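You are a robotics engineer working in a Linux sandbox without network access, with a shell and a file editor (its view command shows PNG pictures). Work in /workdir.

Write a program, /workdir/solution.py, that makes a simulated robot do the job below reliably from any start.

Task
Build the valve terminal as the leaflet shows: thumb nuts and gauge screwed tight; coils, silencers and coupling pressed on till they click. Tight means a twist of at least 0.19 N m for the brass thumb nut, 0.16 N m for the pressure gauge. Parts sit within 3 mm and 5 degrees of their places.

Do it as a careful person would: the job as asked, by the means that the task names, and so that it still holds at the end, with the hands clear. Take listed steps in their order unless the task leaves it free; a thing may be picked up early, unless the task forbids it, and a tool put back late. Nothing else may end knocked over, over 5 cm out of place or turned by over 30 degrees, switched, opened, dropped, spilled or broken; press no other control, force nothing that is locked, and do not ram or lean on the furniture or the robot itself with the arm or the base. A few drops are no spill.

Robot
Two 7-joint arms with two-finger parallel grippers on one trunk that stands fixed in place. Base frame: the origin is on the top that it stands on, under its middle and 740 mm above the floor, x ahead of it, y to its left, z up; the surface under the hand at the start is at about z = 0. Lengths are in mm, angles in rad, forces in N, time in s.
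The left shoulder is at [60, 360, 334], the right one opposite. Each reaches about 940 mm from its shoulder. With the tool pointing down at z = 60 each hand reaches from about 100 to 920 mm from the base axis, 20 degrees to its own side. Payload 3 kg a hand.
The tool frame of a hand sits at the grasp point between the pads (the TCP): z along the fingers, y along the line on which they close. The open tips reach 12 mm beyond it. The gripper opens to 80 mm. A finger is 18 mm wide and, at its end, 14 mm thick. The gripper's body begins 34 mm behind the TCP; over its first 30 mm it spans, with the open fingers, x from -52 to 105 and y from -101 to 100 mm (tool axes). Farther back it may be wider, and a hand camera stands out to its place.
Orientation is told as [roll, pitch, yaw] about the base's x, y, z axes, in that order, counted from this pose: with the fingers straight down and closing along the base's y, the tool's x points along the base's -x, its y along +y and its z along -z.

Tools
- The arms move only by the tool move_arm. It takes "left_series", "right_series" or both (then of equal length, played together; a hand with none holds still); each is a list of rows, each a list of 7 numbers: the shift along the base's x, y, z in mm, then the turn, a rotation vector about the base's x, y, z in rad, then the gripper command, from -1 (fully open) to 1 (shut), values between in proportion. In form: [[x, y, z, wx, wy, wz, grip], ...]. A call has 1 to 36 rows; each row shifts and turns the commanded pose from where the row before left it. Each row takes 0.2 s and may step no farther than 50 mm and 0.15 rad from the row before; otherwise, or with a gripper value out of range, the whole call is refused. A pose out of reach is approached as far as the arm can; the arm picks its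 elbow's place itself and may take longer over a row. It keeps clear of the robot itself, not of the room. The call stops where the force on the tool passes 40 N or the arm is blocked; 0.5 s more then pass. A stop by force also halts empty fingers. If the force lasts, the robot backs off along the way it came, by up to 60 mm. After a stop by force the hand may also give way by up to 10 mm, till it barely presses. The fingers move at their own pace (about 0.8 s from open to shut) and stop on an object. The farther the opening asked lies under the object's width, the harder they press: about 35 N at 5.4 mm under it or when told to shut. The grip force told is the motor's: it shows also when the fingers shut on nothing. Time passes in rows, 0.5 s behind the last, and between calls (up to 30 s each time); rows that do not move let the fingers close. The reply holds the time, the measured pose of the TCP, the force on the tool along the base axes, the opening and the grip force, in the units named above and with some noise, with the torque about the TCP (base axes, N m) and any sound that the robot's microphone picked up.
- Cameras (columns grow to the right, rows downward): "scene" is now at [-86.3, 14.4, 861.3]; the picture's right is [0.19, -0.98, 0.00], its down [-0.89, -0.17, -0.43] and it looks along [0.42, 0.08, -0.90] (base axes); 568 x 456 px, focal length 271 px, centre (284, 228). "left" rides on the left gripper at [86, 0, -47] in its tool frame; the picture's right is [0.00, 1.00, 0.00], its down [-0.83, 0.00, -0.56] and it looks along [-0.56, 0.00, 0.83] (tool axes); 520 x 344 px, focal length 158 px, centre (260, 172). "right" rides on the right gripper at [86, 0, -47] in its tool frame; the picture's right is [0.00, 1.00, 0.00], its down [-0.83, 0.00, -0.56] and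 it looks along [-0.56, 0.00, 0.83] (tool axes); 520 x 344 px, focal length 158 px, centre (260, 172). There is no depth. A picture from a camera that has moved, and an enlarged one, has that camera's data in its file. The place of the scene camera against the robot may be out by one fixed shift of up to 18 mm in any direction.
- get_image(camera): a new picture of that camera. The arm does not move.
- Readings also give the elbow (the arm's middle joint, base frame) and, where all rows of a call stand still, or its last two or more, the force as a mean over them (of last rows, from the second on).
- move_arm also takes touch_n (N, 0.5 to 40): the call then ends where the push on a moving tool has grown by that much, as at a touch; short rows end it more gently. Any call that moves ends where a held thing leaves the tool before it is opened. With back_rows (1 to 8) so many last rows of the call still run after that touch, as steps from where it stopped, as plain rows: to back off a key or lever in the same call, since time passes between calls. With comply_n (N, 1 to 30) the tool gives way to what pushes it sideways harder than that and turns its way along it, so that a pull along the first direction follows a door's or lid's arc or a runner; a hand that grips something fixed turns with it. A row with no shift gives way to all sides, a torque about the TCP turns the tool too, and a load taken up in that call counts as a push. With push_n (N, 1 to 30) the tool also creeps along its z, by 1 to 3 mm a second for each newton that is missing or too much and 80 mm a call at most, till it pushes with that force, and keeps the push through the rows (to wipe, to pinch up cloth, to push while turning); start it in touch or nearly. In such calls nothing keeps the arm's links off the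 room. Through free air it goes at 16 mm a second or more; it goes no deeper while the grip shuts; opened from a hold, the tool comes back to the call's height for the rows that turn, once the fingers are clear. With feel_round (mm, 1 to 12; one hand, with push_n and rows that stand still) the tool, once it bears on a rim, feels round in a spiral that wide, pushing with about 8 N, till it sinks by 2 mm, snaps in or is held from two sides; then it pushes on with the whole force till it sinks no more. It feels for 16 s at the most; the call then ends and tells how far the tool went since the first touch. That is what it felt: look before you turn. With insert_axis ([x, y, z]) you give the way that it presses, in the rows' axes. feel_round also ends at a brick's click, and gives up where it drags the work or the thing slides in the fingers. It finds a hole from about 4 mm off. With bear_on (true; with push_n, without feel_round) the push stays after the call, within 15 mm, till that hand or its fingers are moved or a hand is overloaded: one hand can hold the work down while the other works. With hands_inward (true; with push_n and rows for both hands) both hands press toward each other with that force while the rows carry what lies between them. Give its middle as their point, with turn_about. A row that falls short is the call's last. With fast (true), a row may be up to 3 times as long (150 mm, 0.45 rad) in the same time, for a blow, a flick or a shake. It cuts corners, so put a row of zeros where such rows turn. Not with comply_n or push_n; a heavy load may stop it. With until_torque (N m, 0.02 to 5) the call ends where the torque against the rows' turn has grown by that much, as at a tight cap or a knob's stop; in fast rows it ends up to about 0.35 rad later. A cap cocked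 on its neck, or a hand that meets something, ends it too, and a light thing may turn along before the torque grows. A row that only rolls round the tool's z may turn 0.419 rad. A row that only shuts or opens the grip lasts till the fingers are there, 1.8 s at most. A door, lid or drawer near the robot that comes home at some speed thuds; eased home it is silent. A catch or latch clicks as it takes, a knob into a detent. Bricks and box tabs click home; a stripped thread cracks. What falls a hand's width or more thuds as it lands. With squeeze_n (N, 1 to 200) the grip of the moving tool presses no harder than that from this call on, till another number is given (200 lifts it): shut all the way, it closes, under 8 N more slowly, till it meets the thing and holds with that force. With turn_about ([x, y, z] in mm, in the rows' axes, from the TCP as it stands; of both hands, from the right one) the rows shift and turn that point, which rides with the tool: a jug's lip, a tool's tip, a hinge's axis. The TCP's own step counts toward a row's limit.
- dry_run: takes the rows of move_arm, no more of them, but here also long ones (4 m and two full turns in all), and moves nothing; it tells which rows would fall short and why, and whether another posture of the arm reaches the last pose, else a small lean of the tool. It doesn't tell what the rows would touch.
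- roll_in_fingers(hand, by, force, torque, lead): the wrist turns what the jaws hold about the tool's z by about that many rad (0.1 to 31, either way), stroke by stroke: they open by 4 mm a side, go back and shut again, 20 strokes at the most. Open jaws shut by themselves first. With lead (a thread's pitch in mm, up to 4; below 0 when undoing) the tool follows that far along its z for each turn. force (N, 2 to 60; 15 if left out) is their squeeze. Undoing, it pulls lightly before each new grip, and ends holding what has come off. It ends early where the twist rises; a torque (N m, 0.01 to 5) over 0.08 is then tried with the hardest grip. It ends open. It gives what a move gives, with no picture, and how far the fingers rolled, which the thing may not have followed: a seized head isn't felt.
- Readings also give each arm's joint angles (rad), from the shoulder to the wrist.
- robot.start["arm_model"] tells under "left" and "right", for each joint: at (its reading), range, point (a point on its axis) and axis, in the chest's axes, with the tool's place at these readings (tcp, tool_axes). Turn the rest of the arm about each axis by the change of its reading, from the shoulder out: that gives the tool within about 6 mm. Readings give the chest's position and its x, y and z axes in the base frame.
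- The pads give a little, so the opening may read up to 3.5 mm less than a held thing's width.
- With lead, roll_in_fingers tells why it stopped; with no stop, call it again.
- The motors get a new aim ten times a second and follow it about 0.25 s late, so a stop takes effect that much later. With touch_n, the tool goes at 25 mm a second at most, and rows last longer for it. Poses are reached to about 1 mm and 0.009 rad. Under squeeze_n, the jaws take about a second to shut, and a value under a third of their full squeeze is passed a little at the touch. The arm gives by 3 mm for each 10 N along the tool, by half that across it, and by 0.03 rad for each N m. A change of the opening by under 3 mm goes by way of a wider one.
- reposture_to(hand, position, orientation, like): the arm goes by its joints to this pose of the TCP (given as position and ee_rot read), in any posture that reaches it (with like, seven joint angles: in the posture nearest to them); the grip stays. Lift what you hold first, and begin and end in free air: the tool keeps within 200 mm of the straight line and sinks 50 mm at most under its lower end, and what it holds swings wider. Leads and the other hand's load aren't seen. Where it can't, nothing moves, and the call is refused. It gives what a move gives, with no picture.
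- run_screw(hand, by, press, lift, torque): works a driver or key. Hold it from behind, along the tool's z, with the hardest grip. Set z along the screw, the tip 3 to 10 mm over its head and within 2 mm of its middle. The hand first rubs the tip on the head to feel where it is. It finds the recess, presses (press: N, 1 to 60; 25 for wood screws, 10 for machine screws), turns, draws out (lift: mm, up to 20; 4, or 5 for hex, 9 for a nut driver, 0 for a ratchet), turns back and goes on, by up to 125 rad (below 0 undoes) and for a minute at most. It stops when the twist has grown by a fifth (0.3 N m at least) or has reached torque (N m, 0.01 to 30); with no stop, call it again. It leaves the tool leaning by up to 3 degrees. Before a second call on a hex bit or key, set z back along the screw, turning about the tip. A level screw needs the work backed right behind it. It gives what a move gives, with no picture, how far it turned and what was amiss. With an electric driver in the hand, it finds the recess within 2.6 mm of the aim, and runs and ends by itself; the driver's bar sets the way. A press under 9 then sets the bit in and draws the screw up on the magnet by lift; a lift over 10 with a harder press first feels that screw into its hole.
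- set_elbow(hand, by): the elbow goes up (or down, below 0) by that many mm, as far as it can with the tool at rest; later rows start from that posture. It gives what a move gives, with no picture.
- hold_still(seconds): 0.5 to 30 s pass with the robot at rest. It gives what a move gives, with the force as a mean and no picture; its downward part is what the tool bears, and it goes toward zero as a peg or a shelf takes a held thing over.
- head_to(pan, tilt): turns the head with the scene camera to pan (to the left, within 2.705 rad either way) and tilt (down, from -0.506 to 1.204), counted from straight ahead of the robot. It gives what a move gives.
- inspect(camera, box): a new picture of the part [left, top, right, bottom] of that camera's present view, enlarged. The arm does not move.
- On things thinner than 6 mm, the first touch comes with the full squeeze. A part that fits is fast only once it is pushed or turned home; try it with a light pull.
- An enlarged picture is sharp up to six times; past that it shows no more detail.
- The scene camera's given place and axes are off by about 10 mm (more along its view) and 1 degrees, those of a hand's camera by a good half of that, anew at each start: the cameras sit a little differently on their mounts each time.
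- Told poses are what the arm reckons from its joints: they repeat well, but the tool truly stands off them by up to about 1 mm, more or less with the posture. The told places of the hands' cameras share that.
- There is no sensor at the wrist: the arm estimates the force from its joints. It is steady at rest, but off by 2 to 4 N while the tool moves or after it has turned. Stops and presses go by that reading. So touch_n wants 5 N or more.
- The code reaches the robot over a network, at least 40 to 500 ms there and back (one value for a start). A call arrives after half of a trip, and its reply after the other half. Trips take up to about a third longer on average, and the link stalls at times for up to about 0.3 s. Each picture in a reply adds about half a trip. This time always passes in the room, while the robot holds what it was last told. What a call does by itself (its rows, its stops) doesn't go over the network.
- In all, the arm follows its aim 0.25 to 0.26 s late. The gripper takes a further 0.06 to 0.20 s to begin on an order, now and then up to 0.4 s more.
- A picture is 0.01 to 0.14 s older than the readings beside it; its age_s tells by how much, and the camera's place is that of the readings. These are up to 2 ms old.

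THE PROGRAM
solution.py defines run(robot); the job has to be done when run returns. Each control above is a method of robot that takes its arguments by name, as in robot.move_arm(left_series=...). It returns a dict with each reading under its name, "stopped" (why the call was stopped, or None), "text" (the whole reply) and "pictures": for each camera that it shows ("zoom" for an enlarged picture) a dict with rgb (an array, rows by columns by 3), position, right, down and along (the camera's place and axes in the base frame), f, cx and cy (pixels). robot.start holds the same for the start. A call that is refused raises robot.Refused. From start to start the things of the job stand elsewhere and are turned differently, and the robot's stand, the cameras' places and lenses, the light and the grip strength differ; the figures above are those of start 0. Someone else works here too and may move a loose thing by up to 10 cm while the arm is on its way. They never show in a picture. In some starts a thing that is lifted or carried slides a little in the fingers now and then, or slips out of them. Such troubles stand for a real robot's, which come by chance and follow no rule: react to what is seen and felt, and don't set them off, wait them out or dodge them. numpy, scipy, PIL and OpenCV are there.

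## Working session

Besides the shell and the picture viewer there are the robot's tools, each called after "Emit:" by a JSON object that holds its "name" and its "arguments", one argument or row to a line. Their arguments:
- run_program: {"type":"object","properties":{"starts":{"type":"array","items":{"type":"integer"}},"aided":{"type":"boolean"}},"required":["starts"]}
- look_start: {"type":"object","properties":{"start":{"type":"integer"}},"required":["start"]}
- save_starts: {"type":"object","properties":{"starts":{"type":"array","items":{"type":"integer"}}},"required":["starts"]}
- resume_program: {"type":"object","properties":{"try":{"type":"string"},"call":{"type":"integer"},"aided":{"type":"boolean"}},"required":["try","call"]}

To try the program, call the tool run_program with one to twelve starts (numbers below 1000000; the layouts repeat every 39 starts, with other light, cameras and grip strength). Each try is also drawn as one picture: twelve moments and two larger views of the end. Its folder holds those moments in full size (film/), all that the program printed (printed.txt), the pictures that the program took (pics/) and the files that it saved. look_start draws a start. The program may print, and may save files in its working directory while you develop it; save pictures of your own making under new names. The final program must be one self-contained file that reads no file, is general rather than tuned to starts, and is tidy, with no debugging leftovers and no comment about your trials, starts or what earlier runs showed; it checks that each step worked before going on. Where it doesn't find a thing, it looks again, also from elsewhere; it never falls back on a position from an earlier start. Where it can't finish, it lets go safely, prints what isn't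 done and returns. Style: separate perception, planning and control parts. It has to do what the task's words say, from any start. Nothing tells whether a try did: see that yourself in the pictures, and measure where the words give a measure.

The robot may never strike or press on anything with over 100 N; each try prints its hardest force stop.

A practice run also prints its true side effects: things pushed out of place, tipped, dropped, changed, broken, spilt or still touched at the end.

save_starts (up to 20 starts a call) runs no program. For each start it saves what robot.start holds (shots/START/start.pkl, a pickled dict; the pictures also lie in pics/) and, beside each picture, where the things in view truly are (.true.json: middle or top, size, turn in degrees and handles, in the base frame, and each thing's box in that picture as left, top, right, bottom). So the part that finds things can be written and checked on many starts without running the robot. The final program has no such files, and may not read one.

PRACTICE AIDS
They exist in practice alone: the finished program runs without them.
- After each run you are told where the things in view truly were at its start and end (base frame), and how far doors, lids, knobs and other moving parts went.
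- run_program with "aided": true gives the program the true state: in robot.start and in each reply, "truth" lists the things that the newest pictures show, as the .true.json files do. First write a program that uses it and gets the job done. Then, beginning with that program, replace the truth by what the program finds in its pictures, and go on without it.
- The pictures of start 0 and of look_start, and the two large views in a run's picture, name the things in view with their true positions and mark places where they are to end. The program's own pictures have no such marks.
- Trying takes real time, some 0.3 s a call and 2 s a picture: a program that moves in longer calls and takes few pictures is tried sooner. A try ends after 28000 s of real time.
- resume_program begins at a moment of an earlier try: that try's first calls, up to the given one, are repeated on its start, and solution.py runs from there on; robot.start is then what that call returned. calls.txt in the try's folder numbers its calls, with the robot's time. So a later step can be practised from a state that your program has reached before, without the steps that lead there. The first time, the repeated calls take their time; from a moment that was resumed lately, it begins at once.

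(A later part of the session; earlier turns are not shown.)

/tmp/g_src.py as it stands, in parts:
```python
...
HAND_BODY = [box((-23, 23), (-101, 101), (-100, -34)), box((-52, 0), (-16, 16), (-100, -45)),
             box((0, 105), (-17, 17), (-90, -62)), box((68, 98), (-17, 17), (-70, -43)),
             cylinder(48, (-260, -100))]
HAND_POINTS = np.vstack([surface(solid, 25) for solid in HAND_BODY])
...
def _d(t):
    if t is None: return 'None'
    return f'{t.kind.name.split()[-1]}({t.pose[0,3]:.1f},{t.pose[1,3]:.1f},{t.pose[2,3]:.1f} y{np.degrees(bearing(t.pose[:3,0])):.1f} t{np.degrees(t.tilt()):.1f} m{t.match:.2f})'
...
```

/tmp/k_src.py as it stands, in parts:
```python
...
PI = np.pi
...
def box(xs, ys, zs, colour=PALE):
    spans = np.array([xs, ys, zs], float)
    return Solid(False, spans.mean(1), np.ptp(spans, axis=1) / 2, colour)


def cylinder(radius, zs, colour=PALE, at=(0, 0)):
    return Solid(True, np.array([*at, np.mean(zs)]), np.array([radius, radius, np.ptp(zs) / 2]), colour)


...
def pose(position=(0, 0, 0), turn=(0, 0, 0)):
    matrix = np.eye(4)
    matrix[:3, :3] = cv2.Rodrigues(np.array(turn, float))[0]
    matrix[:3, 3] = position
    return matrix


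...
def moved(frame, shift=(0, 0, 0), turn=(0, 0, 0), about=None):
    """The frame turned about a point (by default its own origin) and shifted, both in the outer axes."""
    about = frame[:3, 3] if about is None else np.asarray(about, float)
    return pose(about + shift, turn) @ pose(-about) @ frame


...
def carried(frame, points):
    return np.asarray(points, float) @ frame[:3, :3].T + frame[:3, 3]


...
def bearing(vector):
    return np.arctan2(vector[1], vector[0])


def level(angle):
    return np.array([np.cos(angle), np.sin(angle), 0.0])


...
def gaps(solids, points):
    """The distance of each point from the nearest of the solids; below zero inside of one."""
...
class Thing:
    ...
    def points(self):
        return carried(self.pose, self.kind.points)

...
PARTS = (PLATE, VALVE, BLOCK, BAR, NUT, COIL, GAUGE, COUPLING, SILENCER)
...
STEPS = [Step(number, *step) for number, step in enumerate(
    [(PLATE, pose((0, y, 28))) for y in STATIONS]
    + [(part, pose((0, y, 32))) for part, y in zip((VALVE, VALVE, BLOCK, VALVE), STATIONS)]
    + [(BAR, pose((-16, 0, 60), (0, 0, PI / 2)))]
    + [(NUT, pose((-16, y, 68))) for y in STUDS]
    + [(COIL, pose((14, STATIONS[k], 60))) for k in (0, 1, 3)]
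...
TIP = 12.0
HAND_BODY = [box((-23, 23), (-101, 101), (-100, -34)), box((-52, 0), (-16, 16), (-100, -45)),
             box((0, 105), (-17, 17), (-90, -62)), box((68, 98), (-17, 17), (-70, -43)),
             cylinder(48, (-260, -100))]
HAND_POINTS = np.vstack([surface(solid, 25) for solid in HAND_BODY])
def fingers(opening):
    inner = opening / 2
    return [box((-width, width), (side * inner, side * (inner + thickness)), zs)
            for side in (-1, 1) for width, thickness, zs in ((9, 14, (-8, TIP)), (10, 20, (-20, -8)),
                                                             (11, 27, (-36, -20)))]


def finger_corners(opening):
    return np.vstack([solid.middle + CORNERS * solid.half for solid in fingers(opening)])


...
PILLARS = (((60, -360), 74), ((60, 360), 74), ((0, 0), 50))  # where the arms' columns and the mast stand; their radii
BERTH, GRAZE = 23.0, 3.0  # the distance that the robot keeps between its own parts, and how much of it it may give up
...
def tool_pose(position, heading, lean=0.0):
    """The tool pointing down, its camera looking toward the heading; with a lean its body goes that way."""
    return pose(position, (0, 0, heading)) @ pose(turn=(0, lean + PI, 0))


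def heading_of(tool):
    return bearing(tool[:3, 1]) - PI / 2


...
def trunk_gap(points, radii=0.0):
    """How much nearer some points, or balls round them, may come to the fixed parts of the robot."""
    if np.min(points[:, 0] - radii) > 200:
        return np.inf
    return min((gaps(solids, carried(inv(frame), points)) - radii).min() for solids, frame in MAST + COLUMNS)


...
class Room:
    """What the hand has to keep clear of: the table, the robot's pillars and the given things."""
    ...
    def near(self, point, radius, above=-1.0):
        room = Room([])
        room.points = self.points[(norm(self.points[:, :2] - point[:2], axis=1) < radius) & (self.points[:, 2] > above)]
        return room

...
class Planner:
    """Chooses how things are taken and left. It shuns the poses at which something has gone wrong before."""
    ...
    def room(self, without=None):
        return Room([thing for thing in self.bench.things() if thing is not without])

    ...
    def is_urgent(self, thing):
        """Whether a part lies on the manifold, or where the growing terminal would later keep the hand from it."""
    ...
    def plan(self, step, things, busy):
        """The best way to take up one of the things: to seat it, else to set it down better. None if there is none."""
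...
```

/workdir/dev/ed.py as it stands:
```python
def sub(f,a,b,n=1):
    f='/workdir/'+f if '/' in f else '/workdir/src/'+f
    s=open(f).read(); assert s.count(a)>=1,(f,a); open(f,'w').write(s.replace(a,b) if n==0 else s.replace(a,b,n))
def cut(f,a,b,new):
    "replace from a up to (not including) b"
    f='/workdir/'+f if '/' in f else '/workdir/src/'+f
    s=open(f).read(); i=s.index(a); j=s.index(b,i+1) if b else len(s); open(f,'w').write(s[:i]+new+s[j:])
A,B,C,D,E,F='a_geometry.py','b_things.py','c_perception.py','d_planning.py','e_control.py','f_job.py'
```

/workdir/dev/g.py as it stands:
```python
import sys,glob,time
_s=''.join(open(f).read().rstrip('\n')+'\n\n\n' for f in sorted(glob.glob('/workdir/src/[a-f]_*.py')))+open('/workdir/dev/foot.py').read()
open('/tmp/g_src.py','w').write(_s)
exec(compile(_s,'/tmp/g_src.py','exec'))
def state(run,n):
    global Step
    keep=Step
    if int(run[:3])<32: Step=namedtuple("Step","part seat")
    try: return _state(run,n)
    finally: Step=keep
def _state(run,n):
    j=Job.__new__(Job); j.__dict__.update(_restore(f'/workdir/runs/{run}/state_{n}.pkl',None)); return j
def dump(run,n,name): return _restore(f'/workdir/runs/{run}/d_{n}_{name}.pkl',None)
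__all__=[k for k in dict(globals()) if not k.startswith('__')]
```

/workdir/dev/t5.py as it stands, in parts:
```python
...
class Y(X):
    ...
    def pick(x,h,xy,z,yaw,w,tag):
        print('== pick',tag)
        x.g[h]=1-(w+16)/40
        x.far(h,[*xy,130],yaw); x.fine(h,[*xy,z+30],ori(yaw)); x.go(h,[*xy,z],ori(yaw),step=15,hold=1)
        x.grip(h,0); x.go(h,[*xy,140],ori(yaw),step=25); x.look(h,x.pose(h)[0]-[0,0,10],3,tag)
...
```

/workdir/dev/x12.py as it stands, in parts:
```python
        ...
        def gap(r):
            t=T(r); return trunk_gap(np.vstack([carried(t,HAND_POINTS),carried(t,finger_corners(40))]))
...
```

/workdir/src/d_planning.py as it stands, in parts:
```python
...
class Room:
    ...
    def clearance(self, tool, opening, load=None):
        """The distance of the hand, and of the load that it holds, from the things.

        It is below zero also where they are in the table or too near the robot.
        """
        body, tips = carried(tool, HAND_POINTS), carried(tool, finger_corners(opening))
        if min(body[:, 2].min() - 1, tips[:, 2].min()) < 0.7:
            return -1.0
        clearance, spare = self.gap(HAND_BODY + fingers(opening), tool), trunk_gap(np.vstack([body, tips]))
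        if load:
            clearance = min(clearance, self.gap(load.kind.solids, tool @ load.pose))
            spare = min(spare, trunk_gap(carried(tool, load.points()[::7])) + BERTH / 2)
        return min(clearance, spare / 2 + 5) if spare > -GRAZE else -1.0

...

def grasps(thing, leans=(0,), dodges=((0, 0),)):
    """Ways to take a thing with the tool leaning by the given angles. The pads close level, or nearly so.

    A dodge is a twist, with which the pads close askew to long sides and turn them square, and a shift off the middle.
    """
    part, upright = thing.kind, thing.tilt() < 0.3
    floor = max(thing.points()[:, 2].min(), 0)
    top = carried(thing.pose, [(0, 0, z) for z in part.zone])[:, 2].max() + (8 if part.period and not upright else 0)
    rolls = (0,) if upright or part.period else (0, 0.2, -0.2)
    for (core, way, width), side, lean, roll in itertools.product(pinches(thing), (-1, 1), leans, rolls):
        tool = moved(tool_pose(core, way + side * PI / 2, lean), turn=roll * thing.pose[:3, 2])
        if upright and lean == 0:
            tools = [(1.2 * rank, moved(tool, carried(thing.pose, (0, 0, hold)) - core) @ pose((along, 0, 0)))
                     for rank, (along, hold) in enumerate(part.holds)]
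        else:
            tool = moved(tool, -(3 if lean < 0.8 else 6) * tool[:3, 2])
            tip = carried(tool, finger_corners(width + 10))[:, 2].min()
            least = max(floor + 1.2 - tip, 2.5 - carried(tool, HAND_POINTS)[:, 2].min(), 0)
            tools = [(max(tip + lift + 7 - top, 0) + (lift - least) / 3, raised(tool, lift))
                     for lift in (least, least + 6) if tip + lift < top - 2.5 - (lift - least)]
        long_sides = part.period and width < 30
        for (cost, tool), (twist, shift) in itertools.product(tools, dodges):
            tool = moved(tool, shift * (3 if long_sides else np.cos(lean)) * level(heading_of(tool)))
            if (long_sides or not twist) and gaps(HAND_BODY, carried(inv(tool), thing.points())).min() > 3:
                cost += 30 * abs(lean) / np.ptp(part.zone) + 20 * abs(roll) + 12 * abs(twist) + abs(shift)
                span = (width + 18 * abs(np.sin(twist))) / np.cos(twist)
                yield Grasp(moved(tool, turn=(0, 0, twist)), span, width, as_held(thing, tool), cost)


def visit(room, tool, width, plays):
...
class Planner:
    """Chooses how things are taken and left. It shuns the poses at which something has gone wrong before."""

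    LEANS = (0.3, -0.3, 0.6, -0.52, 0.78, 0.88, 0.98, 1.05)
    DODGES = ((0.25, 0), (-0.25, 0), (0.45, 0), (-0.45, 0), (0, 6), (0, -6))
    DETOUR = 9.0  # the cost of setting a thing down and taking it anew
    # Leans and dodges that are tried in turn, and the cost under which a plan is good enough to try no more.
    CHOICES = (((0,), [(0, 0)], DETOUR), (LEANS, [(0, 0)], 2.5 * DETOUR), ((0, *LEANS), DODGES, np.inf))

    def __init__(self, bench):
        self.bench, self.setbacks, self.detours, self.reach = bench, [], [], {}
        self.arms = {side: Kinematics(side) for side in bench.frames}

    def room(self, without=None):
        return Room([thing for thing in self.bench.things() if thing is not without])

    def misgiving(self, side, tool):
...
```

Emit:
{"name": "run_program", "arguments": {
  "starts": [0,1,2,3,5,7],
  "aided": true
}}

```text
start 0: the program ran to its end; ended at 43 s after 135 calls; force stops 0; side effects: none; picture: runs/044_start0/film.png
truly, at the start (base frame, mm): seal plate middle [280.0, 303.0, 12.0], turned -83.0 degrees; solenoid valve middle [216.0, 9.0, 26.0], turned -21.0 degrees; seal plate middle [274.0, 363.0, 12.0], turned -96.0 degrees; solenoid valve middle [423.0, 148.0, 26.0], turned 143.0 degrees; seal plate middle [277.0, 408.0, 12.0], turned -88.0 degrees; blanking block middle [547.0, 404.0, 14.0], turned -99.0 degrees; seal plate middle [284.0, 463.0, 12.0], turned -87.0 degrees; solenoid valve middle [398.0, 501.0, 26.0], turned -82.0 degrees; clamp bar middle [555.0, -171.0, 4.0], turned 27.0 degrees; brass thumb nut middle [461.0, 31.0, 8.0], turned -10.0 degrees; brass thumb nut middle [379.0, -118.0, 8.0], turned 164.0 degrees; valve coil middle [467.0, 251.0, 14.0], turned -45.0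 degrees; valve coil middle [190.0, 92.0, 14.0], turned 84.0 degrees; valve coil middle [398.0, 354.0, 14.0], turned -144.0 degrees; pressure gauge middle [150.0, -127.0, 17.0], turned 122.0 degrees; silencer middle [95.0, -226.0, 23.0], turned 143.0 degrees
truly, at the end (base frame, mm): seal plate middle [280.0, 303.0, 12.0], turned -83.0 degrees; solenoid valve middle [216.0, 9.0, 26.0], turned -21.0 degrees; seal plate middle [274.0, 363.0, 12.0], turned -96.0 degrees; solenoid valve middle [423.0, 148.0, 26.0], turned 143.0 degrees; seal plate middle [277.0, 408.0, 12.0], turned -88.0 degrees; blanking block middle [547.0, 404.0, 14.0], turned -99.0 degrees; seal plate middle [284.0, 463.0, 12.0], turned -87.0 degrees; solenoid valve middle [398.0, 501.0, 26.0], turned -82.0 degrees; clamp bar middle [555.0, -171.0, 4.0], turned 27.0 degrees; brass thumb nut middle [461.0, 31.0, 8.0], turned -10.0 degrees; brass thumb nut middle [379.0, -118.0, 8.0], turned 164.0 degrees; valve coil middle [467.0, 251.0, 14.0], turned -45.0 degrees; valve coil middle [190.0, 92.0, 14.0], turned 84.0 degrees; valve coil middle [398.0, 354.0, 14.0], turned -144.0 degrees; pressure gauge middle [150.0, -127.0, 17.0], turned 122.0 degrees; silencer middle [95.0, -226.0, 23.0], turned 143.0 degrees

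start 1: the program ran to its end; ended at 42 s after 135 calls; force stops 0; side effects: none; picture: runs/044_start1/film.png
truly, at the start (base frame, mm): seal plate middle [287.0, 193.0, 12.0], turned -85.0 degrees; solenoid valve middle [234.0, 100.0, 26.0], turned -147.0 degrees; seal plate middle [280.0, 254.0, 12.0], turned -90.0 degrees; solenoid valve middle [410.0, 174.0, 26.0], turned 129.0 degrees; seal plate middle [277.0, 309.0, 12.0], turned -87.0 degrees; blanking block middle [510.0, 205.0, 14.0], turned 27.0 degrees; seal plate middle [280.0, 366.0, 12.0], turned -90.0 degrees; solenoid valve middle [412.0, 294.0, 26.0], turned -149.0 degrees; clamp bar middle [341.0, -162.0, 4.0], turned 180.0 degrees; brass thumb nut middle [160.0, -222.0, 8.0], turned -6.0 degrees; brass thumb nut middle [423.0, -230.0, 8.0], turned -15.0 degrees; valve coil middle [449.0, 53.0, 14.0], turned -123.0 degrees; valve coil middle [487.0, -61.0, 14.0], turned -156.0 degrees; valve coil middle [406.0, 372.0, 14.0], turned 97.0 degrees; pressure gauge middle [382.0, -290.0, 17.0], turned 161.0 degrees; silencer middle [480.0, -123.0, 23.0], turned -117.0 degrees
truly, at the end (base frame, mm): seal plate middle [287.0, 193.0, 12.0], turned -85.0 degrees; solenoid valve middle [234.0, 100.0, 26.0], turned -147.0 degrees; seal plate middle [280.0, 254.0, 12.0], turned -90.0 degrees; solenoid valve middle [410.0, 174.0, 26.0], turned 129.0 degrees; seal plate middle [277.0, 309.0, 12.0], turned -87.0 degrees; blanking block middle [510.0, 205.0, 14.0], turned 27.0 degrees; seal plate middle [280.0, 366.0, 12.0], turned -90.0 degrees; solenoid valve middle [412.0, 294.0, 26.0], turned -149.0 degrees; clamp bar middle [341.0, -162.0, 4.0], turned 180.0 degrees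; brass thumb nut middle [160.0, -222.0, 8.0], turned -6.0 degrees; brass thumb nut middle [423.0, -230.0, 8.0], turned -15.0 degrees; valve coil middle [449.0, 53.0, 14.0], turned -123.0 degrees; valve coil middle [487.0, -61.0, 14.0], turned -156.0 degrees; valve coil middle [406.0, 372.0, 14.0], turned 97.0 degrees; pressure gauge middle [382.0, -290.0, 17.0], turned 161.0 degrees; silencer middle [480.0, -123.0, 23.0], turned -117.0 degrees

start 2: the program ran to its end; ended at 55 s after 134 calls; force stops 0; side effects: none; picture: runs/044_start2/film.png
truly, at the start (base frame, mm): seal plate middle [280.0, 198.0, 12.0], turned -90.0 degrees; solenoid valve middle [368.0, 211.0, 26.0], turned 25.0 degrees; seal plate middle [280.0, 260.0, 12.0], turned -84.0 degrees; solenoid valve middle [559.0, 295.0, 26.0], turned 149.0 degrees; seal plate middle [276.0, 317.0, 12.0], turned -91.0 degrees; blanking block middle [538.0, 183.0, 14.0], turned 168.0 degrees; seal plate middle [275.0, 360.0, 12.0], turned -87.0 degrees; solenoid valve middle [401.0, 436.0, 26.0], turned 11.0 degrees; clamp bar middle [174.0, -146.0, 4.0], turned -100.0 degrees; brass thumb nut middle [390.0, -204.0, 8.0], turned -140.0 degrees; brass thumb nut middle [438.0, 75.0, 8.0], turned 157.0 degrees; valve coil middle [217.0, 206.0, 14.0], turned 83.0 degrees; valve coil middle [462.0, 217.0, 14.0], turned -156.0 degrees; valve coil middle [457.0, 353.0, 14.0], turned -29.0 degrees; pressure gauge middle [221.0, -160.0, 17.0], turned 72.0 degrees; silencer middle [303.0, -311.0, 23.0], turned -36.0 degrees
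truly, at the end (base frame, mm): seal plate middle [280.0, 198.0, 12.0], turned -90.0 degrees; solenoid valve middle [368.0, 211.0, 26.0], turned 25.0 degrees; seal plate middle [280.0, 260.0, 12.0], turned -84.0 degrees; solenoid valve middle [559.0, 295.0, 26.0], turned 149.0 degrees; seal plate middle [276.0, 317.0, 12.0], turned -91.0 degrees; blanking block middle [538.0, 183.0, 14.0], turned 168.0 degrees; seal plate middle [275.0, 360.0, 12.0], turned -87.0 degrees; solenoid valve middle [401.0, 436.0, 26.0], turned 11.0 degrees; clamp bar middle [174.0, -146.0, 4.0], turned -100.0 degrees; brass thumb nut middle [390.0, -204.0, 8.0], turned -140.0 degrees; brass thumb nut middle [438.0, 75.0, 8.0], turned 157.0 degrees; valve coil middle [217.0, 206.0, 14.0], turned 83.0 degrees; valve coil middle [462.0, 217.0, 14.0], turned -156.0 degrees; valve coil middle [457.0, 353.0, 14.0], turned -29.0 degrees; pressure gauge middle [221.0, -160.0, 17.0], turned 72.0 degrees; silencer middle [303.0, -311.0, 23.0], turned -36.0 degrees

start 3: the program ran to its end; ended at 41 s after 133 calls; force stops 0; side effects: none; picture: runs/044_start3/film.png
truly, at the start (base frame, mm): seal plate middle [276.0, 94.0, 12.0], turned -94.0 degrees; solenoid valve middle [249.0, 331.0, 26.0], turned 75.0 degrees; seal plate middle [275.0, 157.0, 12.0], turned -86.0 degrees; solenoid valve middle [189.0, 201.0, 26.0], turned 71.0 degrees; seal plate middle [281.0, 216.0, 12.0], turned -80.0 degrees; blanking block middle [497.0, 328.0, 14.0], turned 34.0 degrees; seal plate middle [275.0, 265.0, 12.0], turned -93.0 degrees; solenoid valve middle [413.0, 206.0, 26.0], turned 177.0 degrees; clamp bar middle [498.0, 35.0, 4.0], turned -97.0 degrees; brass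 thumb nut middle [444.0, -507.0, 8.0], turned -170.0 degrees; brass thumb nut middle [378.0, -321.0, 8.0], turned -84.0 degrees; valve coil middle [485.0, -164.0, 14.0], turned -63.0 degrees; valve coil middle [180.0, -35.0, 14.0], turned -132.0 degrees; valve coil middle [408.0, 96.0, 14.0], turned -10.0 degrees; pressure gauge middle [170.0, -98.0, 17.0], turned 105.0 degrees; silencer middle [483.0, -215.0, 23.0], turned 45.0 degrees
truly, at the end (base frame, mm): seal plate middle [276.0, 94.0, 12.0], turned -94.0 degrees; solenoid valve middle [249.0, 331.0, 26.0], turned 75.0 degrees; seal plate middle [275.0, 157.0, 12.0], turned -86.0 degrees; solenoid valve middle [189.0, 201.0, 26.0], turned 71.0 degrees; seal plate middle [281.0, 216.0, 12.0], turned -80.0 degrees; blanking block middle [497.0, 328.0, 14.0], turned 34.0 degrees; seal plate middle [275.0, 265.0, 12.0], turned -93.0 degrees; solenoid valve middle [413.0, 206.0, 26.0], turned 177.0 degrees; clamp bar middle [498.0, 35.0, 4.0], turned -97.0 degrees; brass thumb nut middle [444.0, -507.0, 8.0], turned -170.0 degrees; brass thumb nut middle [378.0, -321.0, 8.0], turned -84.0 degrees; valve coil middle [485.0, -164.0, 14.0], turned -63.0 degrees; valve coil middle [180.0, -35.0, 14.0], turned -132.0 degrees; valve coil middle [408.0, 96.0, 14.0], turned -10.0 degrees; pressure gauge middle [170.0, -98.0, 17.0], turned 105.0 degrees; silencer middle [483.0, -215.0, 23.0], turned 45.0 degrees

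start 5: the program ran to its end; ended at 63 s after 127 calls; force stops 0; side effects: none; picture: runs/044_start5/film.png
truly, at the start (base frame, mm): seal plate middle [230.0, 192.0, 12.0], turned -86.0 degrees; solenoid valve middle [412.0, -33.0, 26.0], turned -150.0 degrees; seal plate middle [232.0, 245.0, 12.0], turned -97.0 degrees; solenoid valve middle [495.0, 338.0, 26.0], turned 80.0 degrees; seal plate middle [230.0, 322.0, 12.0], turned -90.0 degrees; seal plate middle [230.0, 366.0, 12.0], turned -90.0 degrees; solenoid valve middle [403.0, 381.0, 26.0], turned -136.0 degrees; clamp bar middle [447.0, -240.0, 4.0], turned 91.0 degrees; brass thumb nut middle [432.0, 36.0, 8.0], turned -1.0 degrees; brass thumb nut middle [175.0, -377.0, 8.0], turned -77.0 degrees; valve coil middle [300.0, 239.0, 14.0], turned 28.0 degrees; valve coil middle [129.0, 199.0, 14.0], turned -79.0 degrees; valve coil middle [412.0, 183.0, 14.0], turned -20.0 degrees; pressure gauge middle [315.0, -318.0, 17.0], turned 89.0 degrees; silencer middle [301.0, -207.0, 23.0], turned -103.0 degrees; cylinder cap middle [380.0, 515.0, 7.0], turned -90.0 degrees
truly, at the end (base frame, mm): seal plate middle [230.0, 192.0, 12.0], turned -86.0 degrees; solenoid valve middle [412.0, -33.0, 26.0], turned -150.0 degrees; seal plate middle [232.0, 245.0, 12.0], turned -97.0 degrees; solenoid valve middle [495.0, 338.0, 26.0], turned 80.0 degrees; seal plate middle [230.0, 322.0, 12.0], turned -90.0 degrees; blanking block middle [229.0, 431.0, 14.0], turned 121.0 degrees; seal plate middle [230.0, 366.0, 12.0], turned -90.0 degrees; solenoid valve middle [403.0, 381.0, 26.0], turned -136.0 degrees; clamp bar middle [447.0, -240.0, 4.0], turned 91.0 degrees; brass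 thumb nut middle [432.0, 36.0, 8.0], turned -1.0 degrees; brass thumb nut middle [175.0, -377.0, 8.0], turned -77.0 degrees; valve coil middle [300.0, 239.0, 14.0], turned 28.0 degrees; valve coil middle [129.0, 199.0, 14.0], turned -79.0 degrees; valve coil middle [412.0, 183.0, 14.0], turned -20.0 degrees; pressure gauge middle [315.0, -318.0, 17.0], turned 89.0 degrees; silencer middle [301.0, -207.0, 23.0], turned -103.0 degrees

start 7: the program ran to its end; ended at 44 s after 126 calls; force stops 0; side effects: none; picture: runs/044_start7/film.png
truly, at the start (base frame, mm): seal plate middle [278.0, 205.0, 12.0], turned -81.0 degrees; solenoid valve middle [103.0, 39.0, 26.0], turned -34.0 degrees; seal plate middle [287.0, 266.0, 12.0], turned -87.0 degrees; solenoid valve middle [445.0, 22.0, 26.0], turned -77.0 degrees; seal plate middle [280.0, 310.0, 12.0], turned -90.0 degrees; blanking block middle [86.0, 168.0, 14.0], turned -167.0 degrees; seal plate middle [278.0, 359.0, 12.0], turned -88.0 degrees; solenoid valve middle [427.0, 417.0, 26.0], turned -43.0 degrees; clamp bar middle [316.0, -411.0, 4.0], turned 85.0 degrees; brass thumb nut middle [435.0, -168.0, 8.0], turned 163.0 degrees; brass thumb nut middle [437.0, -114.0, 8.0], turned 138.0 degrees; valve coil middle [343.0, 419.0, 14.0], turned -136.0 degrees; valve coil middle [160.0, -25.0, 14.0], turned 85.0 degrees; valve coil middle [530.0, 240.0, 14.0], turned -167.0 degrees; pressure gauge middle [424.0, -246.0, 17.0], turned -81.0 degrees; silencer middle [506.0, -16.0, 23.0], turned -103.0 degrees
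truly, at the end (base frame, mm): seal plate middle [278.0, 205.0, 12.0], turned -81.0 degrees; solenoid valve middle [103.0, 39.0, 26.0], turned -34.0 degrees; seal plate middle [287.0, 266.0, 12.0], turned -87.0 degrees; solenoid valve middle [445.0, 22.0, 26.0], turned -77.0 degrees; seal plate middle [280.0, 310.0, 12.0], turned -90.0 degrees; blanking block middle [86.0, 168.0, 14.0], turned -167.0 degrees; seal plate middle [278.0, 359.0, 12.0], turned -88.0 degrees; solenoid valve middle [427.0, 417.0, 26.0], turned -43.0 degrees; clamp bar middle [316.0, -411.0, 4.0], turned 85.0 degrees; brass thumb nut middle [435.0, -168.0, 8.0], turned 163.0 degrees; brass thumb nut middle [437.0, -114.0, 8.0], turned 138.0 degrees; valve coil middle [343.0, 419.0, 14.0], turned -136.0 degrees; valve coil middle [160.0, -25.0, 14.0], turned 85.0 degrees; valve coil middle [530.0, 240.0, 14.0], turned -167.0 degrees; pressure gauge middle [424.0, -246.0, 17.0], turned -81.0 degrees; silencer middle [506.0, -16.0, 23.0], turned -103.0 degrees
```

```bash
cd /workdir && cat > dev/t82.py <<'E'
import glob,json
P=[]
for f in glob.glob('/workdir/runs/044*/out.txt'):
    for l in open(f):
        if l.startswith('PROBE'):
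            a=l[6:l.index('}')+1]; p=json.loads(a); p['txt']=l[l.index('}')+1:]; P.append(p)
P.sort(key=lambda p:(p['lean'],p['roll'],p['h'],p['az'],p['z']))
if __name__=='__main__':
  for p in P: print(f"l{p['lean']:.2f} r{p['roll']} h{p['h']} az{p['az']} z{p['z']}: model {p['r0']:.0f} true {p['hi']:.1f} d {p['hi']-p['r0']:+.1f}", '' if "robot's body" in p['txt'] else p['txt'][:50].strip())
E
python dev/t82.py
```

```text
l-1.00 r0 h135 az60 z16: model 136 true 119.8 d -16.2 
l-1.00 r0 h150 az60 z16: model 130 true 109.4 d -20.6 
l-1.00 r0 h165 az60 z16: model 122 true 98.9 d -23.1 
l-1.00 r0 h180 az60 z16: model 115 true 94.4 d -20.6 
l-0.70 r0 h135 az60 z16: model 139 true 127.8 d -11.2 
l-0.70 r0 h150 az60 z16: model 130 true 119.4 d -10.6 
l-0.70 r0 h165 az60 z16: model 121 true 116.6 d -4.4 
l-0.70 r0 h180 az60 z16: model 115 true 113.1 d -1.9 
l-0.52 r0 h135 az60 z16: model 149 true 137.8 d -11.2 
l-0.52 r0 h150 az60 z16: model 130 true 130.0 d +0.0 
l-0.52 r0 h165 az60 z16: model 128 true 128.6 d +0.6 
l-0.52 r0 h180 az0 z16: model 125 true 124.4 d -0.6 
l-0.52 r0 h180 az30 z16: model 125 true 125.6 d +0.6 
l-0.52 r0 h180 az60 z16: model 125 true 125.0 d +0.0 
l-0.52 r0 h180 az60 z40: model 125 true 125.6 d +0.6 
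l-0.52 r0 h180 az60 z70: model 125 true 125.6 d +0.6 
l-0.52 r0 h180 az60 z100: model 114 true 113.4 d -0.6 
l-0.52 r0 h180 az60 z125: model 114 true 113.4 d -0.6 
l-0.52 r0 h180 az75 z16: model 260 true 210.6 d -49.4 
l-0.52 r0 h180 az90 z16: model 260 true 290.0 d +30.0 
l-0.52 r0 h180 az105 z16: model 260 true 290.0 d +30.0 
l-0.52 r0 h180 az120 z16: model 260 true 210.6 d -49.4 
l-0.52 r0 h180 az135 z16: model 192 true 163.9 d -28.1 
l-0.30 r0 h135 az60 z16: model 161 true 148.5 d -12.5 
l-0.30 r0 h150 az60 z16: model 142 true 142.0 d +0.0 
l-0.30 r0 h165 az60 z16: model 142 true 141.4 d -0.6 
l-0.30 r0 h180 az60 z16: model 139 true 139.0 d +0.0 
l-0.15 r0 h135 az60 z16: model 168 true 157.4 d -10.6 
l-0.15 r0 h150 az60 z16: model 149 true 149.0 d +0.0 
l-0.15 r0 h165 az60 z16: model 150 true 150.0 d +0.0 
l-0.15 r0 h180 az60 z16: model 147 true 148.2 d +1.2 
l0.00 r0 h0 az60 z15: model 208 true 212.4 d +4.4 
l0.00 r0 h0 az60 z50: model 208 true 212.4 d +4.4 
l0.00 r0 h0 az60 z80: model 208 true 211.1 d +3.1 
l0.00 r0 h0 az60 z100: model 201 true 198.5 d -2.5 
l0.00 r0 h0 az60 z120: model 184 true 187.1 d +3.1 w 1 (row 1: the arm would meet the other arm; sho
l0.00 r0 h0 az60 z140: model 184 true 192.1 d +8.1 w 1 (row 1: the arm would meet the other arm; sho
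l0.00 r0 h0 az60 z170: model 184 true 190.2 d +6.2 w 1 (row 1: the arm would meet the other arm; sho
l0.00 r0 h0 az60 z210: model 184 true 181.5 d -2.5 w 1 (row 1: the arm would meet the other arm; sho
l0.00 r0 h30 az60 z15: model 195 true 195.6 d +0.6 
l0.00 r0 h60 az60 z15: model 197 true 193.2 d -3.8 
l0.00 r0 h90 az60 z15: model 204 true 204.0 d +0.0 
l0.00 r0 h120 az60 z15: model 197 true 191.4 d -5.6 
l0.00 r0 h135 az60 z15: model 174 true 175.9 d +1.9 
l0.00 r0 h150 az60 z15: model 155 true 155.6 d +0.6 
l0.00 r0 h165 az60 z15: model 157 true 157.0 d +0.0 
l0.00 r0 h180 az60 z15: model 154 true 155.2 d +1.2 
l0.00 r0 h180 az60 z50: model 154 true 154.0 d +0.0 
l0.00 r0 h180 az60 z80: model 154 true 155.2 d +1.2 
l0.00 r0 h180 az60 z100: model 154 true 155.2 d +1.2 
l0.00 r0 h180 az60 z120: model 130 true 133.8 d +3.8 w 1 (row 1: the arm would meet the other arm; sho
l0.00 r0 h180 az60 z140: model 130 true 135.6 d +5.6 w 1 (row 1: the arm would meet the other arm; sho
l0.00 r0 h180 az60 z170: model 130 true 135.0 d +5.0 w 1 (row 1: the arm would meet the other arm; sho
l0.00 r0 h180 az60 z210: model 130 true 142.5 d +12.5 w 1 (row 1: the arm would meet the other arm; sho
l0.00 r0.4 h90 az45 z30: model 182 true 178.9 d -3.1 
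l0.00 r0.8 h90 az45 z30: model 148 true 142.4 d -5.6 
l0.30 r0 h0 az45 z20: model 184 true 186.5 d +2.5 
l0.30 r0 h15 az45 z20: model 186 true 186.6 d +0.6 
l0.30 r0 h30 az45 z20: model 179 true 176.5 d -2.5 
l0.30 r0 h45 az45 z20: model 162 true 157.6 d -4.4 w 1 (row 1: the arm would meet the other arm; sho
l0.60 r0 h0 az45 z20: model 159 true 154.0 d -5.0 
l0.60 r0 h15 az45 z20: model 162 true 156.4 d -5.6 
l0.60 r0 h30 az45 z20: model 159 true 152.1 d -6.9 
l0.60 r0 h45 az45 z20: model 151 true 144.8 d -6.2 
l0.78 r0 h0 az45 z20: model 142 true 136.4 d -5.6 
l0.78 r0 h15 az45 z20: model 145 true 138.1 d -6.9 
l0.78 r0 h30 az45 z20: model 145 true 138.1 d -6.9 
l0.78 r0 h45 az45 z20: model 141 true 134.8 d -6.2 
l0.88 r0 h0 az45 z20: model 132 true 125.8 d -6.2 
l0.88 r0 h15 az45 z20: model 135 true 128.1 d -6.9 
l0.88 r0 h30 az45 z20: model 136 true 128.5 d -7.5 
l0.88 r0 h45 az45 z20: model 136 true 128.5 d -7.5 
l0.98 r0 h0 az45 z20: model 121 true 116.0 d -5.0 
l0.98 r0 h15 az45 z20: model 124 true 119.0 d -5.0 
l0.98 r0 h30 az45 z20: model 130 true 119.4 d -10.6 
l0.98 r0 h45 az45 z20: model 136 true 124.1 d -11.9 
l1.05 r0 h0 az45 z20: model 115 true 108.1 d -6.9 
l1.05 r0 h0 az45 z40: model 115 true 116.2 d +1.2 
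l1.05 r0 h0 az45 z70: model 115 true 116.2 d +1.2 
l1.05 r0 h0 az45 z100: model 115 true 116.9 d +1.9 
l1.05 r0 h0 az45 z125: model 115 true 115.6 d +0.6 
l1.05 r0 h15 az45 z20: model 122 true 111.4 d -10.6 
l1.05 r0 h30 az45 z20: model 130 true 113.1 d -16.9 
l1.05 r0 h45 az45 z20: model 136 true 122.9 d -13.1 w 1 (row 1: joint 5 at its end (1 is at the shoul
l1.20 r0 h0 az45 z20: model 115 true 93.1 d -21.9 
l1.20 r0 h15 az45 z20: model 121 true 101.0 d -20.0 
l1.20 r0 h30 az45 z20: model 130 true 111.2 d -18.8 
l1.20 r0 h45 az45 z20: model 136 true 131.6 d -4.4 w 1 (row 1: joint 5 at its end (1 is at the shoul
l1.57 r0 h0 az60 z25: model 113 true 113.0 d +0.0 
l1.57 r0 h0 az60 z45: model 113 true 112.4 d -0.6 
l1.57 r0 h0 az60 z65: model 113 true 113.0 d +0.0 
l1.57 r0 h0 az60 z85: model 113 true 113.0 d +0.0 
l1.57 r0 h0 az60 z105: model 113 true 113.0 d +0.0 
l1.57 r0 h0 az60 z125: model 113 true 113.0 d +0.0 
l1.57 r0 h0 az60 z145: model 113 true 113.0 d +0.0 
l1.57 r0 h0 az60 z165: model 113 true 83.0 d -30.0 w 1 (row 1: the arm would meet the other arm; sho
l1.57 r0 h0 az60 z185: model 88 true 91.8 d +3.8 w 1 (row 1: the arm would meet the other arm; sho
l1.57 r0 h0 az60 z205: model 88 true 95.5 d +7.5 w 1 (row 1: the arm would meet the other arm; sho
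l1.57 r0 h0 az60 z235: model 88 true 95.5 d +7.5 w 1 (row 1: the arm would meet the other arm; sho
l1.57 r0 h0 az60 z265: model 88 true 94.9 d +6.9 w 1 (row 1: the arm would meet the other arm; sho
```

```bash
cd /workdir/dev && export OMP_NUM_THREADS=1 OPENBLAS_NUM_THREADS=1; cat lay.py; cat > t83.py <<'E'
from g import *
import os
seen={}
for d in sorted(glob.glob('/workdir/runs/0[34]*start*')):
    run=os.path.basename(d); n=int(run.split('start')[1])%39
    L=sorted(int(f.split('_')[-1][:-4]) for f in glob.glob(d+'/state_*.pkl'))
    if L and L[0]<120 and int(run[:3])>=32: seen[n]=(run,L[0])
print(seen)
for n,(run,k) in sorted(seen.items()):
    b=state(run,k).bench
    out=[]
    for t in b.loose:
        if t.kind in PARTS and t.match>.6:
            for (c,_) in PILLARS:
                r=norm(t.middle[:2]-c)
                if r<(155 if c[1] else 125): out.append(f"{t.kind.name.split()[-1]}:{'RML'[1+np.sign(c[1])]}{r:.0f}@{np.degrees(bearing(t.middle[:2]-c)):.0f}")
    print(n,b.frame[:2,3].round(),*out)
E
python t83.py
```

```text
import json,glob,numpy as np
B={0:(355,100),18:(355,100),1:(355,0),2:(355,0),7:(355,0),3:(355,-100),8:(355,-100),13:(355,-100),4:(305,-100),5:(305,0),6:(355,-200),12:(355,-200),9:(355,50),10:(355,-300),11:(355,-150),14:(355,-400),19:(355,-400),15:(255,-150),16:(305,-50),17:(355,-50)}
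def truth(s):
    T={}
    for f in glob.glob(f'/workdir/shots/{s}/pics/*.true.json'):
        for t in json.load(open(f))['things']:
            if 'centre' in t: T[(t['name'],*t['centre'])]=t
    return list(T.values())
{0: ('032_start39', 74), 1: ('042_start118', 73), 2: ('042_start119', 72), 12: ('037_start90', 73), 13: ('032_start52', 74), 16: ('043_start211', 72), 18: ('042_start252', 73), 4: ('043_start160', 72), 3: ('036_start42', 71), 6: ('042_start201', 72), 10: ('037_start88', 74), 14: ('042_start131', 76), 17: ('036_start56', 71), 5: ('037_start44', 78), 7: ('037_start46', 70), 8: ('037_start47', 74), 9: ('037_start48', 73), 11: ('037_start50', 71), 15: ('043_start54', 78), 19: ('042_start175', 74), 20: ('042_start20', 77), 21: ('042_start21', 71), 22: ('042_start22', 77), 23: ('042_start23', 75), 24: ('043_start24', 79), 25: ('043_start25', 76), 26: ('043_start26', 76), 27: ('043_start27', 72), 28: ('043_start28', 71)}
0 [356. 100.] silencer:R139@74
1 [356.   0.]
2 [356.  -0.]
3 [ 355. -101.]
4 [ 305. -101.] nut:R118@98 coupling:R129@42
5 [304.  -1.] nut:R117@-10
6 [ 356. -200.] block:L154@-58 valve:M111@-24
7 [354.  -0.] valve:M111@21
8 [ 355. -101.]
9 [356.  50.] nut:R142@38
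10 [ 354. -299.] silencer:R149@35
11 [ 355. -151.]
12 [ 354. -201.] coil:M122@3
13 [ 355. -101.] nut:R119@72 coil:M110@25
14 [ 354. -401.]
15 [ 255. -149.]
16 [306. -50.] nut:R152@82 coil:L144@-97 valve:M102@-2
17 [355. -51.] block:L135@-3
18 [356. 101.]
19 [ 354. -400.]
20 [355. -49.]
21 [ 355. -400.]
22 [355. -51.] coil:L155@-23
23 [355.   0.]
24 [ 355. -148.] nut:R147@30 gauge:R149@-15
25 [356. -98.] silencer:R150@38
26 [ 354. -200.] valve:R137@12
27 [ 255. -151.] nut:R117@59 nut:R119@87 valve:M124@-102
28 [356.   1.]
```

```bash
cd /workdir/dev && export OMP_NUM_THREADS=1 OPENBLAS_NUM_THREADS=1; cat > e92.py <<'E'
from ed import *
sub(B,'''             box((0, 105), (-17, 17), (-90, -62)), box((68, 98), (-17, 17), (-70, -43)),
             cylinder(48, (-260, -100))]''','''             box((0, 110), (-17, 17), (-90, -70)), box((0, 102), (-17, 17), (-70, -59)),
             box((68, 94), (-17, 17), (-59, -46)), cylinder(48, (-260, -100))]''')
sub(D,'''        return min(clearance, spare / 2 + 5) if spare > -GRAZE else -1.0''','''        return min(clearance, spare / 2 + 3) if spare > 1.5 else -1.0''')
sub(D,'''def grasps(thing, leans=(0,), dodges=((0, 0),)):''','''def bite(tool, thing):
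    """The length of a round thing's side that lies between the pads."""
    axis = carried(inv(tool) @ thing.pose, [(0, 0, z + 0.5) for z in range(*thing.kind.zone)])
    return np.sum((np.abs(axis[:, 0]) < 8.5) & (axis[:, 2] < TIP - 0.5))


def grasps(thing, leans=(0,), dodges=((0, 0),)):''')
sub(D,'''        long_sides = part.period and width < 30
        for (cost, tool), (twist, shift) in itertools.product(tools, dodges):
            tool = moved(tool, shift * (3 if long_sides else np.cos(lean)) * level(heading_of(tool)))
            if (long_sides or not twist) and gaps(HAND_BODY, carried(inv(tool), thing.points())).min() > 3:
                cost += 30 * abs(lean) / np.ptp(part.zone) + 20 * abs(roll) + 12 * abs(twist) + abs(shift)
''','''        long_sides = part.period and width < 30
        for (cost, tool), (twist, shift) in itertools.product(tools, dodges):
            tool = moved(tool, shift * (3 if long_sides else np.cos(lean)) * level(heading_of(tool)))
            holds = long_sides or not twist
            if upright and not part.period:
                holds = abs(twist) < 0.2 and bite(tool, thing) > 3
            if holds and gaps(HAND_BODY, carried(inv(tool), thing.points())).min() > 3:
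                cost += 30 * abs(lean) / np.ptp(part.zone) + 20 * abs(roll) + 12 * abs(twist) + abs(shift)
''')
sub(D,'''    LEANS = (0.3, -0.3, 0.6, -0.52, 0.78, 0.88, 0.98, 1.05)
    DODGES = ((0.25, 0), (-0.25, 0), (0.45, 0), (-0.45, 0), (0, 6), (0, -6))
''','''    LEANS = (0.3, -0.3, 0.6, -0.52, -0.61, 0.78, 0.88, 0.93, 0.98, 1.05)
    DODGES = ((0.25, 0), (-0.25, 0), (0.45, 0), (-0.45, 0), (0, 6), (0, -6))
    FINE_DODGES = tuple(itertools.product((0, 0.13), (4, -4, 8, -8)))
''')
sub(D,'''    CHOICES = (((0,), [(0, 0)], DETOUR), (LEANS, [(0, 0)], 2.5 * DETOUR), ((0, *LEANS), DODGES, np.inf))
''','''    CHOICES = (((0,), [(0, 0)], DETOUR), (LEANS, [(0, 0)], 2.5 * DETOUR), ((0, *LEANS), DODGES, 3 * DETOUR),
               ((0, *LEANS), FINE_DODGES, np.inf))
''')
E
python e92.py; cat > t84.py <<'E'
from g import *
def show(j,t):
    step=next(s for s in STEPS if s.part is t.kind and s.number>=len(j.bench.seated))
    t0=time.time(); p=j.planner.plan(step,[t],None)
    if p:
        T=p.pick.tool
        print('   spare',round(trunk_gap(np.vstack([carried(T,HAND_POINTS),carried(T,finger_corners(p.pick.opening))])),1),'room',round(j.planner.room(without=t).gap(HAND_BODY+fingers(p.pick.opening),T),1),'bite',bite(T,t) if not t.kind.period else '', 'urgent',j.planner.is_urgent(t))
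for run,k in [('043_start160',72),('043_start160',434),('043_start27',72),('043_start27',438),('043_start27',518),('037_start44',78),('032_start52',74)]:
    j=state(run,k); print('=====',run,k,len(j.bench.seated)); j.planner=Planner(j.bench)
    for t in j.bench.loose:
        if t.kind in PARTS and t.match>.6 and any(norm(t.middle[:2]-c)<(135 if c[1] else 125) for c,_ in PILLARS): print(_d(t)); show(j,t)
E
python t84.py | cut -c1-200
```

```text
===== 043_start160 72 0
nut(43.1,-243.7,0.0 y109.9 t0.0 m0.98)
plan: thumb nut of 1: left cost 20.8 nut(43.1,-243.7,0.0 y109.9 t0.0 m0.98) [41.4,-237.3,18.6 h-75 l35] w24.5 o42.5 c3.4 cpu4.4
   spare 3.6 room 30.0 bite 6 urgent False
coupling(156.9,-274.1,0.0 y133.4 t0.0 m0.90)
plan: hose coupling of 1: right cost 19.7 coupling(156.9,-274.1,0.0 y133.4 t0.0 m0.90) [158.1,-269.5,32.6 h75 l-53] w17 o35.0 c4.1 cpu9.2
   spare 2.6 room 6.8 bite 14 urgent False
===== 043_start160 434 10
nut(43.1,-243.7,0.0 y109.9 t0.0 m0.98)
plan: thumb nut of 1: left cost 21.8 nut(43.1,-243.7,0.0 y109.9 t0.0 m0.98) [41.4,-237.3,18.6 h-75 l35] w24.5 o42.5 c3.4 cpu4.3
   spare 3.6 room 30.0 bite 6 urgent False
coupling(156.9,-274.1,0.0 y133.4 t0.0 m0.90)
plan: hose coupling of 1: right cost 20.9 coupling(156.9,-274.1,0.0 y133.4 t0.0 m0.90) [161.5,-272.9,32.6 h15 l-53] w17 o35.0 c5.3 cpu8.4
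   spare 5.8 room 3.5 bite 14 urgent False
===== 043_start27 72 0
nut(120.1,-259.7,0.0 y158.4 t0.0 m0.93)
plan: thumb nut of 1: None cpu15.2
nut(65.5,-241.0,0.0 y110.0 t0.0 m1.00)
plan: thumb nut of 1: left cost 21.3 nut(65.5,-241.0,0.0 y110.0 t0.0 m1.00) [65.5,-234.4,18.6 h-90 l35] w24.5 o42.5 c3.9 cpu3.9
   spare 5.9 room 4.4 bite 6 urgent False
valve(-26.1,-121.4,-0.0 y-101.8 t0.0 m0.84)
plan: solenoid valve of 1: left cost 23.7 valve(-26.1,-121.4,-0.0 y-101.8 t0.0 m0.84) [-26.4,-123.1,24.6 h52 l35] w24 o53.348416948467865 c0.0 cpu4.9
   spare 21.2 room 9.7 bite  urgent False
===== 043_start27 438 9
nut(64.8,-240.9,0.0 y108.6 t0.0 m1.00)
plan: thumb nut of 1: left cost 21.4 nut(64.8,-240.9,0.0 y108.6 t0.0 m1.00) [64.8,-234.3,18.6 h-90 l35] w24.5 o42.5 c4.0 cpu4.4
   spare 6.0 room 4.3 bite 6 urgent False
nut(119.0,-259.6,0.0 y158.3 t0.0 m0.96)
plan: thumb nut of 1: None cpu16.0
===== 043_start27 518 10
nut(119.3,-259.4,0.0 y153.0 t0.0 m0.99)
plan: thumb nut of 1: None cpu17.1
===== 037_start44 78 0
nut(175.5,-379.4,0.0 y115.2 t0.0 m0.95)
plan: thumb nut of 1: right cost 19.0 nut(175.5,-379.4,0.0 y115.2 t0.0 m0.95) [180.3,-380.6,20.6 h-15 l-56] w24.5 o42.5 c8.4 cpu1.3
   spare 4.0 room 1.8 bite 8 urgent False
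===== 032_start52 74 0
nut(97.7,-247.1,0.0 y124.0 t0.0 m0.99)
plan: thumb nut of 1: right cost 12.0 nut(97.7,-247.1,0.0 y124.0 t0.0 m0.99) [98.9,-242.3,20.6 h75 l-56] w24.5 o42.5 c1.7 cpu1.4
   spare 6.7 room 30.0 bite 8 urgent False
coil(99.5,46.6,0.0 y68.6 t0.0 m0.96)
plan: valve coil of 1: right cost 6.5 coil(99.5,46.6,0.0 y68.6 t0.0 m0.96) [99.5,46.6,18.0 h-180 l0] w24.6 o42.6 c4.1 
   spare 2.6 room 4.9 bite 16 urgent False
```

```bash
cd /workdir/dev && export OMP_NUM_THREADS=1 OPENBLAS_NUM_THREADS=1; cat > t85.py <<'E'
from g import *
from scipy.optimize import minimize
def study(j,t,drop=()):
    things=[x for x in j.bench.things() if x is not t and x not in drop]
    room=Room(things).near(t.middle,320)
    def T(p):
        h,l,roll,s,z=p
        tool=tool_pose((*t.middle[:2],z),h,l); tool=moved(tool,turn=roll*level(h),about=t.middle+(0,0,2.5))
        return moved(tool,s*level(h))
    def terms(p):
        tool=T(p); o=32
        body,tips=carried(tool,HAND_POINTS),carried(tool,finger_corners(o))
        ax=carried(inv(tool)@t.pose,[(0,0,z) for z in np.arange(5,15,.1)])
        return np.array([trunk_gap(np.vstack([body,tips])),room.gap(HAND_BODY+fingers(o),tool),body[:,2].min(),tips[:,2].min()+2,np.sum((np.abs(ax[:,0])<8.5)&(ax[:,2]<11.5))/10-1.5])
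    rng=np.random.default_rng(0); res=[]
    for rollmax in (0,.25):
      for sign in (1,-1):
        best=[]
        for _ in range(2500):
            p=np.array([np.radians(rng.uniform(0,120))+(sign<0)*PI, sign*rng.uniform(.45,1.1), rng.uniform(-rollmax,rollmax), sign*rng.uniform(0,11), rng.uniform(14,26)])
            best.append((terms(p).min(),p))
        best.sort(key=lambda b:-b[0]); v,p=best[0]
        for k in range(1200):
            q=p+rng.normal(size=5)*(.04,.015,rollmax/10,.5,.5); q[2]=np.clip(q[2],-rollmax,rollmax); w=terms(q).min()
            if w>v: v,p=w,q
        print(' roll',rollmax,'sign',sign,f'margin {v:.1f}',np.degrees(p[:3]).round(),p[3:].round(1),terms(p).round(1),[x.kind.name for x in things if Room([x]).gap(HAND_BODY+fingers(32),T(p))<v+1])
for k in (72,518):
    j=state('043_start27',k)
    t=min(j.bench.loose,key=lambda t:norm(t.middle[:2]-(120,-258)))
    print([_d(x) for x in j.bench.things() if norm(x.middle[:2]-t.middle[:2])<220])
    study(j,t,[x for x in j.bench.loose if x.kind in PARTS])
E
python t85.py | cut -c1-700
```

```text
['manifold(254.7,-151.0,0.0 y0.1 t0.0 m1.00)', 'nut(120.1,-259.7,0.0 y158.4 t0.0 m0.93)', 'nut(65.5,-241.0,0.0 y110.0 t0.0 m1.00)', 'valve(-26.1,-121.4,-0.0 y-101.8 t0.0 m0.84)', 'silencer(31.4,-175.4,-0.0 y-126.3 t0.0 m0.97)']
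 roll 0 sign 1 margin -0.2 [72. 55.  0.] [ 4.6 27.1] [-0.2 -0.1 10.2 14.9 -0.2] ['manifold']
 roll 0 sign -1 margin 1.8 [261. -35.   0.] [-9.6 18.2] [1.9 1.8 2.2 5.2 2.6] ['manifold']
 roll 0.25 sign 1 margin 1.6 [ 74.  56. -12.] [ 6.3 22.5] [1.6 1.6 1.8 4.2 2.1] ['manifold']
 roll 0.25 sign -1 margin 1.9 [261. -34.   3.] [-11.9  17.3] [1.9 1.9 2.1 2.6 2. ] ['manifold']
['manifold(254.7,-151.0,0.0 y0.1 t0.0 m1.00)', 'plate(254.3,-129.0,28.0 y0.1 t0.0 m1.00)', 'plate(254.3,-173.0,28.0 y0.1 t0.0 m1.00)', 'plate(254.9,-217.0,28.0 y0.1 t0.0 m1.00)', 'valve(254.3,-129.0,32.0 y0.1 t0.0 m1.00)', 'block(254.3,-173.0,32.0 y0.1 t0.0 m1.00)', 'valve(254.9,-217.0,32.0 y0.1 t0.0 m1.00)', 'bar(238.7,-151.0,60.0 y90.1 t0.0 m1.00)', 'nut(119.3,-259.4,0.0 y153.0 t0.0 m0.99)', 'silencer(30.7,-175.5,-0.0 y-129.3 t0.0 m0.85)', 'holder(168.0,-418.6,0.0 y90.4 t0.0 m0.99)']
 roll 0 sign 1 margin -1.5 [86. 53.  0.] [11.4 23.7] [-1.1 -1.5  9.4 11.3 -1.5] ['manifold']
 roll 0 sign -1 margin 1.6 [266. -34.   0.] [-11.9  17.3] [1.6 1.7 3.5 4.3 1.7] ['manifold', 'solenoid valve']
 roll 0.25 sign 1 margin -1.5 [ 73.  56. -14.] [10.4 26.3] [ 5.9  0.8  2.3  7.  -1.5] []
 roll 0.25 sign -1 margin 1.6 [261. -34.   4.] [-11.8  17.6] [1.8 1.7 1.6 2.3 1.8] ['solenoid valve']
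```

```bash
cd /workdir/dev && export OMP_NUM_THREADS=1 OPENBLAS_NUM_THREADS=1; cat > t86.py <<'E'
from g import *
def study(j,t,drop=()):
    things=[x for x in j.bench.things() if x is not t and x not in drop]
    room=Room(things).near(t.middle,320)
    def T(p):
        h,l,s,z=p
        return moved(tool_pose((*t.middle[:2],z),h,l),s*level(h))@pose((0,off,0))
    def terms(p):
        tool=T(p); o=32+2*abs(off)
        body,tips=carried(tool,HAND_POINTS),carried(tool,finger_corners(o))
        ax=carried(inv(tool)@t.pose,[(0,0,z) for z in np.arange(5,15,.1)])
        return np.array([trunk_gap(np.vstack([body,tips])),room.gap(HAND_BODY+fingers(o),tool),body[:,2].min()+3,tips[:,2].min()+4,np.sum((np.abs(ax[:,0])<8.5)&(ax[:,2]<11.5))/10-1.5])
    rng=np.random.default_rng(0); res=[]
    for off in (-20,-10,10,20):
      for sign in (1,-1):
        best=[]
        for _ in range(900):
            p=np.array([np.radians(rng.uniform(30,110))+(sign<0)*PI, sign*rng.uniform(.45,1.1), sign*rng.uniform(0,11), rng.uniform(14,26)])
            best.append((terms(p).min(),p))
        best.sort(key=lambda b:-b[0]); v,p=best[0]
        for k in range(700):
            q=p+rng.normal(size=4)*(.04,.015,.5,.5); w=terms(q).min()
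            if w>v: v,p=w,q
        if v>1: print(' off',off,'sign',sign,f'margin {v:.1f}',np.degrees(p[:2]).round(),p[2:].round(1),terms(p).round(1),[x.kind.name for x in things if Room([x]).gap(HAND_BODY+fingers(32+2*abs(off)),T(p))<v+1])
for k in (72,518):
    j=state('043_start27',k)
    t=min(j.bench.loose,key=lambda t:norm(t.middle[:2]-(120,-258)))
    print(k)
    study(j,t,[x for x in j.bench.loose if x.kind in PARTS])
E
python t86.py | cut -c1-700
```

```text
72
 off -20 sign -1 margin 2.4 [253. -39.] [-4.  22.6] [ 2.5  2.7  2.4 11.6  2.4] ['manifold']
 off -10 sign -1 margin 2.1 [259. -36.] [-10.3  18.1] [2.1 2.1 3.9 7.1 2.1] ['manifold']
518
 off -20 sign -1 margin 2.5 [252. -38.] [-4.2 22. ] [ 2.5  3.   2.6 11.   2.8] ['manifold']
 off -10 sign -1 margin 2.1 [259. -35.] [-10.3  18. ] [2.1 2.2 3.9 7.  2.2] ['manifold']
```

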